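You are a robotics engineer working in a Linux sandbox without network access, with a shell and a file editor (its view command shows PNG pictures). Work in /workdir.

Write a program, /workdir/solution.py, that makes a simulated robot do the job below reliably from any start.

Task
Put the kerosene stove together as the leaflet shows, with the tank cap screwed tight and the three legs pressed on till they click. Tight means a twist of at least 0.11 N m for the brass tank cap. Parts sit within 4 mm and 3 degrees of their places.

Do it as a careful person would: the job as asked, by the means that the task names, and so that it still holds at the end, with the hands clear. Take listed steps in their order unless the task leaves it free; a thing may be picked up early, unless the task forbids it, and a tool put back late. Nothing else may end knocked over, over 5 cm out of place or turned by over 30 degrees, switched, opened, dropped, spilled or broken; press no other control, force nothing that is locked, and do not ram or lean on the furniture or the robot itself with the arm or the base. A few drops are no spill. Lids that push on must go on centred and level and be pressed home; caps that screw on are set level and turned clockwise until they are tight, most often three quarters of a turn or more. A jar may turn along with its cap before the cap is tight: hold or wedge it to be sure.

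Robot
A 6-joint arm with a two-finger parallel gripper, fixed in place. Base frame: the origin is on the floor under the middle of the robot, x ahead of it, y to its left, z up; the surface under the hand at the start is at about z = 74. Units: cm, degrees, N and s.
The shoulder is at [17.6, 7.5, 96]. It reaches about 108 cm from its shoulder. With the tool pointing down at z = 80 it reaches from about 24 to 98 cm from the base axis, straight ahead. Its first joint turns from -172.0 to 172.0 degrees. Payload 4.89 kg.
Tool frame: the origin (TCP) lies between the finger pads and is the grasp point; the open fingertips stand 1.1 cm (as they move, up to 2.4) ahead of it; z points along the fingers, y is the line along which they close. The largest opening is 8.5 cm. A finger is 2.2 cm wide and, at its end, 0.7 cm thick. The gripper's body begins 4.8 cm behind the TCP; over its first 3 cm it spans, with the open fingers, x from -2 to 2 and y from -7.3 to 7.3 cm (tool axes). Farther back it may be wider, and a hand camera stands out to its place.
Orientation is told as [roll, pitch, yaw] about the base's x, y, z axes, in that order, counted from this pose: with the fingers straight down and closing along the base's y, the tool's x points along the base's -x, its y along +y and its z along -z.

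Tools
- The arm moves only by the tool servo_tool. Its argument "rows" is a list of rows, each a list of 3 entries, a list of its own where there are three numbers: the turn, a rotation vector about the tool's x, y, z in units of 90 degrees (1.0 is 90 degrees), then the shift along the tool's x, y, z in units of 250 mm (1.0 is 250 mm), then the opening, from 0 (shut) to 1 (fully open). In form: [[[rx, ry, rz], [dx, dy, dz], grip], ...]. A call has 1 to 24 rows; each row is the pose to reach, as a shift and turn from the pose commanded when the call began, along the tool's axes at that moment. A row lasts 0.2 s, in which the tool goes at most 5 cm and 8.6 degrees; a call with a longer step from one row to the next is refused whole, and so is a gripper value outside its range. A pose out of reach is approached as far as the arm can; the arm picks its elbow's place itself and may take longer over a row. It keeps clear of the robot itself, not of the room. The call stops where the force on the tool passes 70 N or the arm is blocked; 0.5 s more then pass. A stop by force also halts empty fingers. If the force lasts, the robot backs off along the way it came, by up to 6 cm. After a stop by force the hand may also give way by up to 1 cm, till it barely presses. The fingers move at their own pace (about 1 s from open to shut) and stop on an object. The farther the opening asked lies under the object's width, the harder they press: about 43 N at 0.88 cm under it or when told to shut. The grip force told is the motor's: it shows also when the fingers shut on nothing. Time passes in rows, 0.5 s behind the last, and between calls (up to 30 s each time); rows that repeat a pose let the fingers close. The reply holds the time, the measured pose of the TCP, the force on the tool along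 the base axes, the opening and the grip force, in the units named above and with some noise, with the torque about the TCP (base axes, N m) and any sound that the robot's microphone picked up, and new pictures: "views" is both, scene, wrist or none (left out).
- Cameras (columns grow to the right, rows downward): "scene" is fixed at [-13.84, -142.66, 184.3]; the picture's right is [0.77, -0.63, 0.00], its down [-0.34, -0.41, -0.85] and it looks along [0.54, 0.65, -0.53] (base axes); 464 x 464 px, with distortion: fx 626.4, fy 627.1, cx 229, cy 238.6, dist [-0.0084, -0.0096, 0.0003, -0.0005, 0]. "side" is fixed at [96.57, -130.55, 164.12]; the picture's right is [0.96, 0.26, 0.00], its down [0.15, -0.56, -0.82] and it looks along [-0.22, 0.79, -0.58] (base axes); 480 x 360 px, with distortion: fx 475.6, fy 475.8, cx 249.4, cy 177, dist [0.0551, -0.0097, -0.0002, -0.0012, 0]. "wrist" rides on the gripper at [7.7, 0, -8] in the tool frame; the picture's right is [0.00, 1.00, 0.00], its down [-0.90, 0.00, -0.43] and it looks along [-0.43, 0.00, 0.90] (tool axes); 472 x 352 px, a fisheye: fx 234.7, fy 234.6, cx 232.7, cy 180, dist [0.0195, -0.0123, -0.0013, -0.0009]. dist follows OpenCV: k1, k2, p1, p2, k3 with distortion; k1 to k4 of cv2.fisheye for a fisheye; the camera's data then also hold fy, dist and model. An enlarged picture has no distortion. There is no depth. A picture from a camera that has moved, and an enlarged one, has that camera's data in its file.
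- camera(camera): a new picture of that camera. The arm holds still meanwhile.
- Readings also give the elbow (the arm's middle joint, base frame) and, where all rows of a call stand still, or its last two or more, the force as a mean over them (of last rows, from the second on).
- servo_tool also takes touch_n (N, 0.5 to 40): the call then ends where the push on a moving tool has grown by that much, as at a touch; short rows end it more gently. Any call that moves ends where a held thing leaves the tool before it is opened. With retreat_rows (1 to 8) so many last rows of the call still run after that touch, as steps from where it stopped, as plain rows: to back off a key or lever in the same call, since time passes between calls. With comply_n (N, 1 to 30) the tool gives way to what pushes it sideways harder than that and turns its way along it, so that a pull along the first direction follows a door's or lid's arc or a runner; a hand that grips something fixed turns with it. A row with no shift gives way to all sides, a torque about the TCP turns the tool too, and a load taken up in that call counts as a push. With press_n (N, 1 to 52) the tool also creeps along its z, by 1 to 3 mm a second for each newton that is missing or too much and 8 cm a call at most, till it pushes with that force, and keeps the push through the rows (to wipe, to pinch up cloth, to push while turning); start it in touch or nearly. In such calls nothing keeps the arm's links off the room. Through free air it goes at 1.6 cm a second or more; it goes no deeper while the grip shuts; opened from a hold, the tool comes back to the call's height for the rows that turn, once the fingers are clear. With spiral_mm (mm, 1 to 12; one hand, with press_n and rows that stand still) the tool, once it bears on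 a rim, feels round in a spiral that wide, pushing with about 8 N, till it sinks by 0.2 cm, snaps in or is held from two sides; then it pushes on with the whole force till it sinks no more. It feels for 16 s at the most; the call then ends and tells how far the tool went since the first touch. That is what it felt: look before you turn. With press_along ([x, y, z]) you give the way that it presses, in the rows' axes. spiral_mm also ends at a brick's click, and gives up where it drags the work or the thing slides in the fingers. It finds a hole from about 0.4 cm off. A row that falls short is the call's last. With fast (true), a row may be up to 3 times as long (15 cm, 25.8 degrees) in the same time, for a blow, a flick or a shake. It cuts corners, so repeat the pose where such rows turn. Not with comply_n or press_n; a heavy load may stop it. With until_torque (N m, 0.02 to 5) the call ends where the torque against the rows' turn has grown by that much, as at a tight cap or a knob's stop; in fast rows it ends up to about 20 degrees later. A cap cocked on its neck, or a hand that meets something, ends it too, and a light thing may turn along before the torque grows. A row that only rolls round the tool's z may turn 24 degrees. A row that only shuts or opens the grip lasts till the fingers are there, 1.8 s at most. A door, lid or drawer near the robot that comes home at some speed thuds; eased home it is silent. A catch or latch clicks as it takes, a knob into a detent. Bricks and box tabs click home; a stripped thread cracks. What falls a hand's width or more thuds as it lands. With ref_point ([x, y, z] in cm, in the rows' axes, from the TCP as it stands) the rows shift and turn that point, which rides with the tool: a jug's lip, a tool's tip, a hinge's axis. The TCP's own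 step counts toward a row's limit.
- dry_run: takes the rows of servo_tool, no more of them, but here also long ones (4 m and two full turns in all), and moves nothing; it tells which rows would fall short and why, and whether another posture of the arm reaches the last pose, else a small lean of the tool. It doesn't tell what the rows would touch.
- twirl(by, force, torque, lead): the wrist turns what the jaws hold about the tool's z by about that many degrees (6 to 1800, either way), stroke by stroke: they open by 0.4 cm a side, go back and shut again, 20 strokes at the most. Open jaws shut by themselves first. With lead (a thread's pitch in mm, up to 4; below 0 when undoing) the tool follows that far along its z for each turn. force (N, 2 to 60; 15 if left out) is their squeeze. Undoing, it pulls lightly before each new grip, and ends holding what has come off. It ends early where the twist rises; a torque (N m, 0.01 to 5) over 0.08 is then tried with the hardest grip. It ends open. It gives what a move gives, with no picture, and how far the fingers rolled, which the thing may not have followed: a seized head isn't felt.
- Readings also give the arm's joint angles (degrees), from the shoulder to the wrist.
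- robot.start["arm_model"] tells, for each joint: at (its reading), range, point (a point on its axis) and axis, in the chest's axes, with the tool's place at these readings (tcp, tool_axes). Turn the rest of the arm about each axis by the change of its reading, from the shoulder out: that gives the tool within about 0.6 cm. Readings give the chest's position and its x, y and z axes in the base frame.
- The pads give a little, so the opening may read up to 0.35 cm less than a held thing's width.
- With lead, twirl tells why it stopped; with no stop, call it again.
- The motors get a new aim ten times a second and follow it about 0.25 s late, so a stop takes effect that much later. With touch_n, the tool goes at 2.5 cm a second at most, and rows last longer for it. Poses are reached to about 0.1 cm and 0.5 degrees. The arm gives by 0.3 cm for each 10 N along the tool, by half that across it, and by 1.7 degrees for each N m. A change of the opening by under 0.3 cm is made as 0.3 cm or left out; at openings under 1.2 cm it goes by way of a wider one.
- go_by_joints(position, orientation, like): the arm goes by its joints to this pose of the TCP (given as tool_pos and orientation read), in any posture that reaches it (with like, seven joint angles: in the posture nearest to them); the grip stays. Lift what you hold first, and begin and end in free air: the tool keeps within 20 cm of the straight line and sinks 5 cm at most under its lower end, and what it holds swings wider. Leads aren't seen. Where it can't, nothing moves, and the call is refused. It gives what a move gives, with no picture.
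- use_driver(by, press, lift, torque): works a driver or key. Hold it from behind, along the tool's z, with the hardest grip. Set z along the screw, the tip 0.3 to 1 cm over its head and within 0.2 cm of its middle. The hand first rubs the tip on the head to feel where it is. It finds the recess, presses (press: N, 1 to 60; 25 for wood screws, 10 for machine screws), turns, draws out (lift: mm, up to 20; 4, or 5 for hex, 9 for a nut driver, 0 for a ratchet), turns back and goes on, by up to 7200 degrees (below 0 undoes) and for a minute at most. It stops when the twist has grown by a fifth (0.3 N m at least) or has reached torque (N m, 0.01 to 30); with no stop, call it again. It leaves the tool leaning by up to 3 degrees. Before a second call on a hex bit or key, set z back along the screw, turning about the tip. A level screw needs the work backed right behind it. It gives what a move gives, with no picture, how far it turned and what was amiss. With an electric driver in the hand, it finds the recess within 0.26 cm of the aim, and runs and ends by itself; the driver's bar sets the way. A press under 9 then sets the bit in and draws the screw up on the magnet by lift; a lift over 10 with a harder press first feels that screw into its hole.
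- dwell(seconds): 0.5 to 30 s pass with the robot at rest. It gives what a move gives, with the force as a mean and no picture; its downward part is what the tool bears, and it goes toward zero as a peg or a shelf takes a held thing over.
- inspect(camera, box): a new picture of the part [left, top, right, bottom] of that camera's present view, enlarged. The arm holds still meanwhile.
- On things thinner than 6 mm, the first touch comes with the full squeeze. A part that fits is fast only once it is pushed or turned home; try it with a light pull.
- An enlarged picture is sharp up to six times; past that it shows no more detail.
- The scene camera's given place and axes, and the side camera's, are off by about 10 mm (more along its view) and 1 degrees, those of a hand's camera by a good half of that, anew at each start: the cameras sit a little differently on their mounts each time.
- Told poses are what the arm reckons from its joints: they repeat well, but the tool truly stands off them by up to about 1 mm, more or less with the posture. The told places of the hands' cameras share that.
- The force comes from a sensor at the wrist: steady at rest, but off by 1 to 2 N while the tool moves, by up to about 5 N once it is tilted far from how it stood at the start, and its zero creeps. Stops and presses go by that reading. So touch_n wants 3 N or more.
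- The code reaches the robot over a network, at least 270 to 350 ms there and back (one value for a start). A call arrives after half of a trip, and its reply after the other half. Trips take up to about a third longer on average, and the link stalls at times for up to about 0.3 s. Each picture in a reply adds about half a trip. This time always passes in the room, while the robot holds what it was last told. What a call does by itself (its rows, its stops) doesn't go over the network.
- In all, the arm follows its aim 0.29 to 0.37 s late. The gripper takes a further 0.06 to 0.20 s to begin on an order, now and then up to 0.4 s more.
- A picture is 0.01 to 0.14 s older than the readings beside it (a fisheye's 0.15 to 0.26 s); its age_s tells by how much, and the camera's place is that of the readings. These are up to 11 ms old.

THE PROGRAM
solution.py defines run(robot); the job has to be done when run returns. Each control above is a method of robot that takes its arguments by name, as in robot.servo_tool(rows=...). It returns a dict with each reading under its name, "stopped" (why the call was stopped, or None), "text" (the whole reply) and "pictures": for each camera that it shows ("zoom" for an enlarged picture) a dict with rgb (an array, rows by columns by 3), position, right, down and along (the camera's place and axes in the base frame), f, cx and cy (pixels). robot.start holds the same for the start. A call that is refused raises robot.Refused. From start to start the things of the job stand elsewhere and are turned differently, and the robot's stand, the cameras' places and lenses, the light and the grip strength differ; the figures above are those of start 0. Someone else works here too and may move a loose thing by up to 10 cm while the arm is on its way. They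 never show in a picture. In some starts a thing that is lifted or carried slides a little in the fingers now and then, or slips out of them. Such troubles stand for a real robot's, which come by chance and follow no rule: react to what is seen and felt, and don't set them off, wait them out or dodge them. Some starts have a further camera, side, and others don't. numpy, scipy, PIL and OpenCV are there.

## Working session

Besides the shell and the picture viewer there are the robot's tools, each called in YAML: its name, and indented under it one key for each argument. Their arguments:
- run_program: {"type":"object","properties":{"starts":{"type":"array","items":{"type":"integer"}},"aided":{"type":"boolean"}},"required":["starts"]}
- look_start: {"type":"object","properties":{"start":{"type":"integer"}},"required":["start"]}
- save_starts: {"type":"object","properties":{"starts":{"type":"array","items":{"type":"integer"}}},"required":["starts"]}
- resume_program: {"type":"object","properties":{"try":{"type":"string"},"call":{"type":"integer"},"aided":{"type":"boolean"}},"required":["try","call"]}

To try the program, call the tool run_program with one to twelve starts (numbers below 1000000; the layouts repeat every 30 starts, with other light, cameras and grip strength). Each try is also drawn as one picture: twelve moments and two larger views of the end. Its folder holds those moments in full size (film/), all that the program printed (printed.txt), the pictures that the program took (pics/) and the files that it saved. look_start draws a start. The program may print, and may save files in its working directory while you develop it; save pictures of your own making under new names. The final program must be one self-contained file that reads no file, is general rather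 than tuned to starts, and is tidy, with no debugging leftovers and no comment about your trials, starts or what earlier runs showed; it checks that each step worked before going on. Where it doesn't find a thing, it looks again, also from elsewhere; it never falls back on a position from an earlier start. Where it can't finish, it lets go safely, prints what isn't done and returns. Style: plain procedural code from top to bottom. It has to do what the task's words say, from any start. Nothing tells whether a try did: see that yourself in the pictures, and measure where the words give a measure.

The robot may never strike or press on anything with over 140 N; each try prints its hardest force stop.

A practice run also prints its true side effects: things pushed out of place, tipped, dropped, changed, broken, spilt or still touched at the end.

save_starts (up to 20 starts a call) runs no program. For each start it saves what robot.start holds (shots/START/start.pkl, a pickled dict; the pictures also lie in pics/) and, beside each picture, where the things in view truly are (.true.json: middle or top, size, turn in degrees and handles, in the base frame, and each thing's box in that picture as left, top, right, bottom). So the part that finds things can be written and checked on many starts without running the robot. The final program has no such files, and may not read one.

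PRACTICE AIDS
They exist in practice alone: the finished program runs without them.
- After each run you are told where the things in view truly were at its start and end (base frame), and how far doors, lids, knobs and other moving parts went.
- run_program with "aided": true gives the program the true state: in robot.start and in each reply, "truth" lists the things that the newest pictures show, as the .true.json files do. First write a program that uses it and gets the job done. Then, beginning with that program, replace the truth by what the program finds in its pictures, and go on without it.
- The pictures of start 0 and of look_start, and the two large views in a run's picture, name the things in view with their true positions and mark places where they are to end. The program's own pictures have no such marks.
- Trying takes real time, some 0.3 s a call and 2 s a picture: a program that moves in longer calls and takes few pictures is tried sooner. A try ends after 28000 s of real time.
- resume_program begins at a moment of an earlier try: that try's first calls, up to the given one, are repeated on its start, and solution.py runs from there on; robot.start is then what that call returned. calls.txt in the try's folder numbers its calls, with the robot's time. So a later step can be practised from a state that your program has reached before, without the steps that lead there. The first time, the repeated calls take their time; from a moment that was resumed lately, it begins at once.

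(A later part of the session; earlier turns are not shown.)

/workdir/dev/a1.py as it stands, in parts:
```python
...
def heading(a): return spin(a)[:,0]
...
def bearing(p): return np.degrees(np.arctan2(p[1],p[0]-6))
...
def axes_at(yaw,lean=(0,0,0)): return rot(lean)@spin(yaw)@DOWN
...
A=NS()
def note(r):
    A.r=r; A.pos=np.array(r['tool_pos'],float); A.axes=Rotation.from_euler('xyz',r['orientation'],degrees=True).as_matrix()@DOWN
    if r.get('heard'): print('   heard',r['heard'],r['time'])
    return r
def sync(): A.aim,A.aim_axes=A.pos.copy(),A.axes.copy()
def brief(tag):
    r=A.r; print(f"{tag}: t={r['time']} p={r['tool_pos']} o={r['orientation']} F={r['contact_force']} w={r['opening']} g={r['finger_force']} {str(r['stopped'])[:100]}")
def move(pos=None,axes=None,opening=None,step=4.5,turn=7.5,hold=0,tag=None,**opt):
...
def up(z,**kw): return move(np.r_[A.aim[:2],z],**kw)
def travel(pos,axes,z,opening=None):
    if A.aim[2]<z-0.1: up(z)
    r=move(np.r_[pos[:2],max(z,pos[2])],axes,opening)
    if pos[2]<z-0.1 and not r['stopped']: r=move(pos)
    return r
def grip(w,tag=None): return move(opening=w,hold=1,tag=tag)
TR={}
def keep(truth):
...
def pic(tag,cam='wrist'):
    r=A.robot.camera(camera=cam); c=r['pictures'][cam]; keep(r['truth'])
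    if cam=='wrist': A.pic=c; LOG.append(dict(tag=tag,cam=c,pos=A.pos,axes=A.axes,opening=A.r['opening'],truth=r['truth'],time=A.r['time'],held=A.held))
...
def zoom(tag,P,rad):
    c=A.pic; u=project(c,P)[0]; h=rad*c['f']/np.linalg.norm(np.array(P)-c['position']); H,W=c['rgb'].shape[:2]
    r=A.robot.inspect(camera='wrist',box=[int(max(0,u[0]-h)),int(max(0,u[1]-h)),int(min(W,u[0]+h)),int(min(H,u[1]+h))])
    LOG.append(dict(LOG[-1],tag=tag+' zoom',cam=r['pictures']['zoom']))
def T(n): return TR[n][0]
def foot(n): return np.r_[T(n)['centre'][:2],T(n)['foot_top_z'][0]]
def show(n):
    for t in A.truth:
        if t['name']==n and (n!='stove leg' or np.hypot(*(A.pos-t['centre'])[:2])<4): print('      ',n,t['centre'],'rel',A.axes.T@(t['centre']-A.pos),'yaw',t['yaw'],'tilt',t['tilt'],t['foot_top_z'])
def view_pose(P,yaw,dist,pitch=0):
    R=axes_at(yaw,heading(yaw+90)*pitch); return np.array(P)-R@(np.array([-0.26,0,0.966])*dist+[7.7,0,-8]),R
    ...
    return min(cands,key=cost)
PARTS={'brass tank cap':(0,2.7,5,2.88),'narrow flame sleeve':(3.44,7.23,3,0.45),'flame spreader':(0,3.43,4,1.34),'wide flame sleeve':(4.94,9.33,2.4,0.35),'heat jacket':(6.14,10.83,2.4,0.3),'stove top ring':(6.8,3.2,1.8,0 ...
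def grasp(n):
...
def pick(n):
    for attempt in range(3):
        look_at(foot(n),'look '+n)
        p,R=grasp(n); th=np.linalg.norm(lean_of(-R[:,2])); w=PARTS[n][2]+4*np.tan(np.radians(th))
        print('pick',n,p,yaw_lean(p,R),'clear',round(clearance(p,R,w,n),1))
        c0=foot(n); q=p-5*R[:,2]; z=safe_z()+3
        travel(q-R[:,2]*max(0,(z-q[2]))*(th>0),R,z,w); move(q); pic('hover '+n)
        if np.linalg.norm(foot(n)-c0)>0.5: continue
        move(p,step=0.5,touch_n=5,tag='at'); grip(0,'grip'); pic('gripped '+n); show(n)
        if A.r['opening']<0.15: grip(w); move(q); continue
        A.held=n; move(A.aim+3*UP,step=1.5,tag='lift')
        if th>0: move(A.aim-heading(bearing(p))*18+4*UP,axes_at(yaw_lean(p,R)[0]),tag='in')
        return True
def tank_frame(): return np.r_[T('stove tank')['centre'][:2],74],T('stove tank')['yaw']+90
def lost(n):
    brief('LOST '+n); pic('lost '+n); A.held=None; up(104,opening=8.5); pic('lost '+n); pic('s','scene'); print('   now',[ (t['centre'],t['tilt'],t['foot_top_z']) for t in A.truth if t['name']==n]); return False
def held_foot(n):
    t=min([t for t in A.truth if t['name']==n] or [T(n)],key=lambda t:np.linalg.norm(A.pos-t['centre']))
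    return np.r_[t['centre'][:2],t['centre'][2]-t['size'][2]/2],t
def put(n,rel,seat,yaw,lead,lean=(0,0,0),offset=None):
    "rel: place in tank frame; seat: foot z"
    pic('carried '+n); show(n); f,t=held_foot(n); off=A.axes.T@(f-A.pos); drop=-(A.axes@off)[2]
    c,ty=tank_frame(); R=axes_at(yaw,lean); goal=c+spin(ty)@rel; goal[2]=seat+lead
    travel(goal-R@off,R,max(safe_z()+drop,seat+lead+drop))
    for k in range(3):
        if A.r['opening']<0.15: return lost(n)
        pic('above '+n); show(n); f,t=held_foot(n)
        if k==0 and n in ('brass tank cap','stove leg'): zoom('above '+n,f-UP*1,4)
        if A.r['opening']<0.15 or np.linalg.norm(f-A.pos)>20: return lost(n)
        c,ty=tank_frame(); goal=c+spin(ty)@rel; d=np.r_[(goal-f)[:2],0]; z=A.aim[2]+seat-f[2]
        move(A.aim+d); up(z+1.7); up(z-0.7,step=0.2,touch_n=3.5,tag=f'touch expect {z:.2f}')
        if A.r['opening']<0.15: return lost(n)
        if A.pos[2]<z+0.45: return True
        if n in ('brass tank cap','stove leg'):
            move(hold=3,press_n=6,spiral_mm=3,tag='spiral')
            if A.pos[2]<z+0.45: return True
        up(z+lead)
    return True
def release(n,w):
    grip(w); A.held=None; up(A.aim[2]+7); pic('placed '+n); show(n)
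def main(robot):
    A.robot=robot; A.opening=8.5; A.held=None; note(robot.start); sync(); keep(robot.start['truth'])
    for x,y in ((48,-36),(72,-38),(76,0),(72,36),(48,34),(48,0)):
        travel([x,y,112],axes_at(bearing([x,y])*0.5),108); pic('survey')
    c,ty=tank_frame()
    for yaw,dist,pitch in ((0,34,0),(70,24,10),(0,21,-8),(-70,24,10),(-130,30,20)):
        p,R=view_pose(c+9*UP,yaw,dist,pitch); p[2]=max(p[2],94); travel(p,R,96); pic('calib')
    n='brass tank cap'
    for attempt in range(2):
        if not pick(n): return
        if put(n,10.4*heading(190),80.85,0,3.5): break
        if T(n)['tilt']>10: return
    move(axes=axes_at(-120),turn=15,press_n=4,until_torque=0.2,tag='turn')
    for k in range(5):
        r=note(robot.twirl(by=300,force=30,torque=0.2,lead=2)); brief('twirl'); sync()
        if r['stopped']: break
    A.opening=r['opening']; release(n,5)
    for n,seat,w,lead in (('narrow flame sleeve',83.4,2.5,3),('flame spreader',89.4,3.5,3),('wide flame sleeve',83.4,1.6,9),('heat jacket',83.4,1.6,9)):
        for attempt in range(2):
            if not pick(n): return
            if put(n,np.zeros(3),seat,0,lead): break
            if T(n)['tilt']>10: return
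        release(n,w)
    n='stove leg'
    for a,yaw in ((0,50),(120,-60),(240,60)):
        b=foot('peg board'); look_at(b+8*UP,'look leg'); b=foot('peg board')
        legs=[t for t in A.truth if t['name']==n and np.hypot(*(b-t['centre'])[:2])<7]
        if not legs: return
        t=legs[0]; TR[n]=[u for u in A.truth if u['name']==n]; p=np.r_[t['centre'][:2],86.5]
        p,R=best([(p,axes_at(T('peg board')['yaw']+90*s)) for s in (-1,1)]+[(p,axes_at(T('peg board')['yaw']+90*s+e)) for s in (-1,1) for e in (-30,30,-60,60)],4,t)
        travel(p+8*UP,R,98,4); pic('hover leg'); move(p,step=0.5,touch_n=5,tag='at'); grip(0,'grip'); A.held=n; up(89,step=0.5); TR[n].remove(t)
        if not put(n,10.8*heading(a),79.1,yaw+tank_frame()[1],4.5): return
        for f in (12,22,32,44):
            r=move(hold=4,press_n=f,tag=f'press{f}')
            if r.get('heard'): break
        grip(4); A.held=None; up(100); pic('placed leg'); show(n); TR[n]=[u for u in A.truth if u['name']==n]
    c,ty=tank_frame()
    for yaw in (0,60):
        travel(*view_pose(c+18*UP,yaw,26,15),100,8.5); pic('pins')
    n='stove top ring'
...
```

```bash
cd /workdir; cut -c1-190 runs/017_start2/printed.txt | head -90
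```

```text
pick brass tank cap [55.7 13.7 76.7] [90.  0. -0.  0.] clear 1.4
at: t=62.4 p=[55.7, 13.64, 76.7] o=[0.1, 0.1, 89.9] F=[0.4, 0.2, 0.0] w=5.03 g=0.1 None
grip: t=64.7 p=[55.7, 13.64, 76.72] o=[0.1, 0.1, 89.9] F=[0.5, 0.7, -0.2] w=2.87 g=60.0 None
       brass tank cap [55.8, 13.7, 74.8] rel [-0.06 -0.1   1.92] yaw -110.0 tilt 0 [74.0, 75.5]
lift: t=66.6 p=[55.72, 13.66, 79.69] o=[0.1, 0.1, 89.9] F=[-0.1, 0.0, -0.7] w=2.87 g=59.2 None
       brass tank cap [55.8, 13.7, 77.7] rel [-0.04 -0.08  1.99] yaw -110.0 tilt 0 [77.0, 78.5]
       brass tank cap [64.8, -16.8, 85.2] rel [-0.09 -0.08  1.89] yaw 163.0 tilt 0 [84.5, 86.0]
touch expect 83.49: t=80.1 p=[64.73, -16.74, 84.06] o=[0.1, -0.3, -0.1] F=[0.0, -0.1, -0.4] w=2.87 g=59.3 stopped in row 8: the force on the tool changed by as much as was asked; the command
spiral: t=98.3 p=[64.49, -16.67, 83.34] o=[0.0, -0.7, -2.4] F=[4.3, -1.0, 5.2] w=2.87 g=59.7 None
turn: t=100.9 p=[64.51, -16.64, 83.28] o=[-0.1, -0.3, -119.0] F=[4.0, 1.0, 3.9] w=2.87 g=59.9 None
twirl: t=130.2 p=[64.46, -16.61, 83.22] o=[-0.9, 0.5, -59.0] F=[0.0, -0.7, -1.1] w=4.2 g=0.1 None
twirl: t=159.5 p=[64.45, -16.58, 83.06] o=[-1.1, -0.4, -123.6] F=[0.0, -0.1, -0.2] w=4.23 g=0.0 the twist at the wrist rose to the torque asked for
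       brass tank cap [64.5, -16.6, 81.2] rel [0.05 0.23 8.87] yaw 162.0 tilt 0 [80.4, 81.9]
pick narrow flame sleeve [ 58.33 -36.47  81.23] [-45.   0.  -0.   0.] clear 9
at: t=176.4 p=[58.26, -36.5, 81.22] o=[-0.3, -0.2, -45.1] F=[-0.2, 0.0, 0.0] w=2.96 g=0.1 None
grip: t=178.6 p=[58.26, -36.49, 81.21] o=[-0.2, -0.1, -45.1] F=[0.3, 0.1, 0.1] w=0.44 g=56.5 None
       narrow flame sleeve [55.9, -38.9, 77.3] rel [-0.03 -3.36  3.92] yaw -142.0 tilt 0 [74.0, 80.6]
lift: t=180.6 p=[58.27, -36.46, 84.22] o=[-0.2, 0.3, -45.1] F=[-0.7, 0.2, -1.0] w=0.44 g=56.4 None
       narrow flame sleeve [55.9, -38.9, 80.4] rel [-0.08 -3.39  3.83] yaw -142.0 tilt 0 [77.0, 83.7]
       narrow flame sleeve [74.8, -15.1, 89.6] rel [-0.1  -3.39  3.89] yaw -97.0 tilt 0 [86.3, 92.9]
touch expect 90.63: t=192.8 p=[74.76, -11.74, 90.62] o=[0.0, -0.2, -0.1] F=[-0.2, -0.4, 0.3] w=0.44 g=56.3 stopped in row 12: the force on the tool changed by as much as was asked; the comma
       narrow flame sleeve [74.8, -15.1, 86.7] rel [-0.05 -3.36 10.92] yaw -97.0 tilt 0 [83.4, 90.0]
pick flame spreader [ 53.   -15.5   77.43] [-30.   0.  -0.   0.] clear 6.1
at: t=207.7 p=[53.01, -15.57, 77.35] o=[0.0, -0.1, -29.8] F=[-0.1, -0.4, -0.3] w=4.05 g=0.1 None
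grip: t=209.9 p=[53.01, -15.56, 77.36] o=[0.0, -0.1, -29.8] F=[-0.3, -0.9, -0.8] w=1.36 g=59.7 None
       flame spreader [52.9, -15.5, 75.1] rel [ 0.13 -0.    2.26] yaw 10.0 tilt 0 [74.0, 76.2]
lift: t=211.8 p=[52.97, -15.51, 80.38] o=[0.0, -0.1, -29.8] F=[-0.1, 0.3, -0.6] w=1.36 g=59.7 None
       flame spreader [52.9, -15.5, 78.1] rel [ 0.07 -0.03  2.28] yaw 10.0 tilt 0 [77.0, 79.2]
       flame spreader [74.7, -15.1, 93.5] rel [ 0.17 -0.05  2.18] yaw 39.0 tilt 0 [92.4, 94.6]
touch expect 92.75: t=222.3 p=[74.99, -15.12, 92.76] o=[0.3, 0.1, -0.3] F=[0.2, 0.4, -0.5] w=1.36 g=59.5 stopped in row 12: the force on the tool changed by as much as was asked; the command
       flame spreader [74.9, -15.2, 90.5] rel [ 0.04 -0.15  9.28] yaw 40.0 tilt 0 [89.4, 91.6]
pick wide flame sleeve [ 66.02 -61.87  83.33] [-60.   0.  -0.   0.] clear 9
at: t=239.4 p=[66.05, -61.89, 83.32] o=[-0.1, 0.0, -60.0] F=[-0.4, 0.5, 0.0] w=2.4 g=0.1 None
grip: t=241.4 p=[66.04, -61.89, 83.34] o=[-0.1, 0.0, -60.0] F=[-0.6, 0.8, -0.3] w=0.41 g=55.9 None
       wide flame sleeve [70.2, -59.5, 78.1] rel [-0.01  4.81  5.23] yaw 151.0 tilt 0 [74.0, 82.2]
lift: t=243.4 p=[66.06, -61.92, 86.32] o=[-0.2, 0.0, -60.0] F=[-0.1, 0.2, -1.7] w=0.41 g=56.2 None
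       wide flame sleeve [70.2, -59.5, 81.1] rel [0.03 4.81 5.2 ] yaw 151.0 tilt 0 [77.0, 85.2]
       wide flame sleeve [74.9, -15.1, 96.2] rel [-0.03  4.84  5.53] yaw -152.0 tilt 0 [92.1, 100.4]
touch expect 93.00: t=258.3 p=[74.74, -19.96, 93.01] o=[0.3, -0.1, 0.1] F=[-0.2, -0.1, -0.4] w=0.36 g=55.6 stopped in row 12: the force on the tool changed by as much as was asked; the comma
       wide flame sleeve [74.7, -15.2, 87.5] rel [ 0.05  4.69 12.56] yaw -152.0 tilt 0 [83.4, 91.6]
pick heat jacket [ 86.8  -60.32  84.46] [-126.74  -16.75  -22.44    0.  ] clear 9
at: t=275.4 p=[86.85, -60.32, 84.4] o=[27.9, 0.1, -126.6] F=[-0.3, 1.8, 1.8] w=4.52 g=0.0 None
grip: t=277.7 p=[86.84, -60.31, 84.35] o=[27.7, 0.1, -126.6] F=[-0.6, 1.5, 1.8] w=0.36 g=55.8 None
   CHANGED 277.7 heat jacket [92.0, -64.2, 78.9] -> [93.3, -65.3, 81.9] 27 tcp [ 86.84 -60.31  84.35]
       heat jacket [93.3, -65.3, 81.9] rel [-0.16  6.09  5.96] yaw 179.0 tilt 27 [73.6, 90.2]
lift: t=279.6 p=[86.77, -60.27, 87.35] o=[27.7, 0.1, -126.6] F=[0.2, 1.3, 0.4] w=0.36 g=55.6 None
in: t=281.6 p=[72.37, -49.53, 91.43] o=[0.0, 0.0, -126.7] F=[0.0, 0.0, -1.9] w=0.36 g=56.4 None
       heat jacket [77.2, -53.3, 85.5] rel [-0.14  6.13  5.93] yaw 176.0 tilt 1 [80.5, 90.5]
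       heat jacket [74.7, -15.2, 97.3] rel [-0.03  6.02  5.97] yaw -58.0 tilt 0 [92.4, 102.3]
touch expect 94.23: t=295.9 p=[74.8, -21.15, 94.24] o=[0.3, 0.3, -0.1] F=[0.2, 0.2, -0.9] w=0.36 g=56.2 stopped in row 12: the force on the tool changed by as much as was asked; the commande
       heat jacket [74.9, -15.1, 88.3] rel [-0.05  6.08 12.97] yaw -58.0 tilt 0 [83.4, 93.2]
at: t=310.8 p=[63.87, 16.68, 86.53] o=[0.0, -0.2, 61.9] F=[-0.1, 0.5, -0.3] w=4.0 g=0.1 None
grip: t=312.9 p=[63.88, 16.68, 86.54] o=[0.0, -0.2, 61.9] F=[-0.2, 0.4, -0.2] w=1.68 g=58.9 None
       stove leg [63.9, 16.7, 85.0] rel [-0.03 -0.04  3.99] yaw -88.0 tilt 0 [77.9, 92.2]
       stove leg [85.7, -15.3, 90.8] rel [-0.03 -0.1   3.91] yaw -101.0 tilt 0 [83.6, 98.0]
touch expect 90.27: t=328.8 p=[85.53, -15.29, 90.28] o=[0.2, -0.1, 49.0] F=[-0.3, 0.0, 0.2] w=1.68 g=58.9 stopped in row 11: the force on the tool changed by as much as was asked; the comman
press12: t=330.8 p=[85.55, -15.29, 90.26] o=[0.1, -0.1, 49.0] F=[-0.7, 0.3, 12.4] w=1.68 g=58.8 None
press22: t=332.7 p=[85.56, -15.27, 90.24] o=[-0.2, -0.2, 49.0] F=[-1.0, 0.3, 20.7] w=1.68 g=58.9 None
   heard snap 334.8
press32: t=334.8 p=[85.53, -15.28, 90.13] o=[-0.2, -0.3, 49.1] F=[-6.0, 2.5, 31.1] w=1.68 g=59.3 None
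       stove leg [85.6, -15.3, 86.2] rel [-0.05 -0.16 11.93] yaw -102.0 tilt 0 [79.0, 93.4]
at: t=352.8 p=[64.14, 10.9, 86.53] o=[0.1, 0.1, -57.7] F=[0.5, -0.6, -0.3] w=4.05 g=0.0 None
grip: t=354.9 p=[64.14, 10.9, 86.53] o=[0.1, 0.1, -58.2] F=[-0.1, -0.4, -0.4] w=1.68 g=59.4 None
       stove leg [64.1, 11.0, 85.1] rel [0.07 0.03 3.93] yaw -88.0 tilt 0 [77.9, 92.3]
       stove leg [69.6, -5.7, 90.8] rel [-0.03 -0.01  3.93] yaw -90.0 tilt 0 [83.6, 98.0]
touch expect 90.23: t=371.3 p=[69.57, -5.65, 90.24] o=[0.3, -0.1, -60.9] F=[0.8, 0.1, -0.2] w=1.68 g=59.5 stopped in row 12: the force on the tool changed by as much as was asked; the comman
press12: t=373.4 p=[69.62, -5.67, 90.24] o=[0.2, 0.1, -60.9] F=[-2.0, 1.0, 10.2] w=1.68 g=59.0 None
   heard snap 375.3
press22: t=375.3 p=[69.6, -5.63, 90.14] o=[0.2, 0.0, -60.9] F=[-5.1, 1.6, 20.6] w=1.68 g=58.8 None
       stove leg [69.6, -5.6, 86.2] rel [ 0.05  0.04 12.72] yaw -90.0 tilt 0 [79.0, 93.4]
at: t=391.0 p=[64.3, 5.08, 86.54] o=[-0.1, 0.1, 2.1] F=[-0.2, 0.4, -0.6] w=4.0 g=0.1 None
grip: t=393.2 p=[64.3, 5.08, 86.53] o=[-0.1, 0.1, 2.1] F=[0.1, 0.2, -0.3] w=1.68 g=59.1 None
       stove leg [64.3, 5.0, 85.1] rel [-0.01 -0.06  3.89] yaw -88.0 tilt 0 [77.9, 92.3]
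       stove leg [69.2, -24.4, 90.8] rel [ 0.02 -0.01  3.89] yaw -31.0 tilt 0 [83.6, 98.0]
touch expect 90.19: t=408.7 p=[69.16, -24.27, 90.24] o=[0.0, -0.1, 58.8] F=[0.3, 0.2, -0.5] w=1.68 g=59.0 stopped in row 11: the force on the tool changed by as much as was asked; the comman
   heard snap 410.7
press12: t=410.7 p=[69.15, -24.23, 90.12] o=[-0.2, 0.0, 58.8] F=[-4.6, 4.0, 11.0] w=1.68 g=59.3 None
       stove leg [69.2, -24.3, 86.2] rel [ 0.01  0.08 13.26] yaw -31.0 tilt 0 [79.0, 93.4]
pick stove top ring [81.42  9.6  77.2 ] [-10.   0.  -0.   0.] clear 7.8
at: t=435.7 p=[81.39, 9.61, 77.23] o=[0.2, 0.2, -9.6] F=[-0.3, 0.1, -0.4] w=1.84 g=0.1 None
grip: t=437.7 p=[81.39, 9.61, 77.24] o=[0.1, 0.1, -10.3] F=[0.1, -0.1, -0.4] w=0.32 g=55.9 None
       stove top ring [82.6, 16.4, 74.8] rel [0.02 6.89 2.45] yaw -75.0 tilt 0 [74.0, 75.7]
lift: t=439.7 p=[81.35, 9.57, 80.2] o=[-0.1, 0.2, -10.1] F=[0.2, 0.1, -3.3] w=0.32 g=55.9 None
       stove top ring [82.6, 16.3, 77.6] rel [-0.06  6.85  2.59] yaw -74.0 tilt 1 [76.4, 78.8]
       stove top ring [74.7, -15.1, 95.7] rel [-0.    6.85  2.55] yaw -91.0 tilt 0 [94.7, 96.6]
touch expect 95.51: t=454.5 p=[71.66, -21.24, 95.52] o=[1.3, 0.1, -27.2] F=[0.1, 0.2, -2.8] w=0.32 g=55.8 stopped in row 12: the force on the tool changed by as much as was asked; the comman
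       stove top ring [74.8, -15.1, 93.1] rel [0.03 6.71 9.71] yaw -91.0 tilt 0 [92.2, 93.9]
pick pan support [ 79.9 -37.9  77.5] [-22.   0.  -0.   0.] clear 5.0
at: t=470.1 p=[79.93, -37.89, 77.49] o=[0.1, -0.1, -22.0] F=[0.4, 0.7, -0.6] w=4.52 g=0.0 None
grip: t=472.4 p=[79.93, -37.86, 77.53] o=[0.0, -0.1, -22.0] F=[0.5, 0.9, 2.2] w=2.69 g=59.6 None
```

View /workdir/runs/017_start0/film.png

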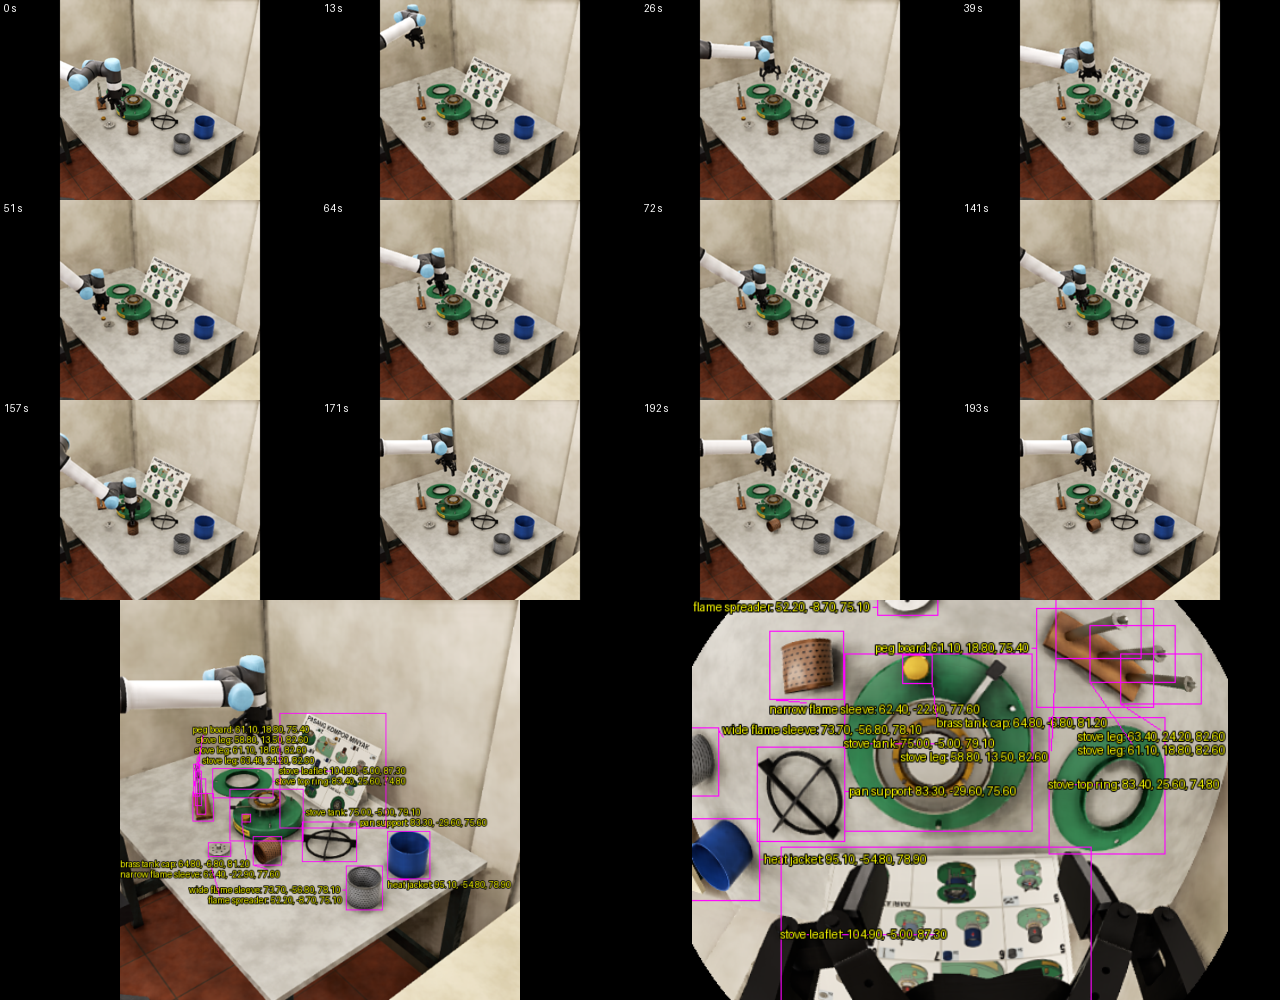

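```bash
cd /workdir; python3 - <<'EOF'
s=open('dev/a1.py').read()
s=s.replace("'narrow flame sleeve':(3.44,7.23,3,0.45)","'narrow flame sleeve':(0,4.6,8.5,7.2)").replace("'pan support':(0,3.5,4.5,2.69)","'pan support':(0,2.9,4.5,2.69)").replace("'brass tank cap':(0,2.7,5,2.88)","'brass tank cap':(0,2.6,5,2.88)")
s=s.replace("('narrow flame sleeve',83.4,2.5,3)","('narrow flame sleeve',83.4,8.5,3)")
s=s.replace("""def travel(pos,axes,z,opening=None):
    if A.aim[2]<z-0.1: up(z)
    r=move(np.r_[pos[:2],max(z,pos[2])],axes,opening)
    if pos[2]<z-0.1 and not r['stopped']: r=move(pos)""","""def travel(pos,axes,z,opening=None):
    st=2.5 if A.held else 4.5
    if A.aim[2]<z-0.1:
        r=up(z,step=st)
        if r['stopped']: return r
    r=move(np.r_[pos[:2],max(z,pos[2])],axes,opening,step=st)
    if pos[2]<z-0.1 and not r['stopped']: r=move(pos,step=st)""")
s=s.replace("""A.held=None; up(104,opening=8.5); pic('lost '+n); pic('s','scene'); print('   now',[ (t['centre'],t['tilt'],t['foot_top_z']) for t in A.truth if t['name']==n]); return False""",
"""A.held=None; up(104,opening=8.5); pic('lost '+n); pic('s','scene'); print('   now',[ (t['centre'],t['tilt'],t['foot_top_z']) for t in A.truth if t['name']==n])
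    if n!='stove leg':
        for e in (0,60):
            P=np.array(T(n)['centre']); travel(*view_pose(P,bearing(P)+e,34,10),100); pic('fallen '+n); zoom('fallen '+n,P,9)
    return False""")
s=s.replace("""    pic('carried '+n); show(n); f,t=held_foot(n);""","""    if A.r['opening']<0.15: return lost(n)
    pic('carried '+n); show(n); f,t=held_foot(n);""")
s=s.replace("for attempt in range(2):","for attempt in range(3):")
s=s.replace("""            if T(n)['tilt']>10: return
        release(n,w)""","""            if T(n)['tilt']>10 or foot(n)[2]>75: break
        if A.held: release(n,w)""")
s=s.replace("""        if put(n,10.4*heading(190),80.85,0,3.5): break
        if T(n)['tilt']>10: return
    move(axes=axes_at(-120),turn=15,press_n=4,until_torque=0.2,tag='turn')
    for k in range(5):
        r=note(robot.twirl(by=300,force=30,torque=0.2,lead=2)); brief('twirl'); sync()
        if r['stopped']: break
    A.opening=r['opening']; release(n,5)""","""        if put(n,10.4*heading(190),80.85,0,3.5): break
        if T(n)['tilt']>10 or foot(n)[2]>75: break
    if A.held:
      move(axes=axes_at(-120),turn=15,press_n=4,until_torque=0.2,tag='turn')
      for k in range(5):
        r=note(robot.twirl(by=400,force=30,torque=0.2,lead=2)); brief('twirl'); sync()
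        if r['stopped']: break
      A.opening=r['opening']; release(n,5)""")
s=s.replace("if not put(n,10.8*heading(a),79.1,yaw+tank_frame()[1],4.5): return","if not put(n,10.8*heading(a),79.1,yaw+tank_frame()[1],4.5): continue")
open('dev/a1.py','w').write(s)
EOF
cp dev/a1.py solution.py
```

```text
(no output)
```

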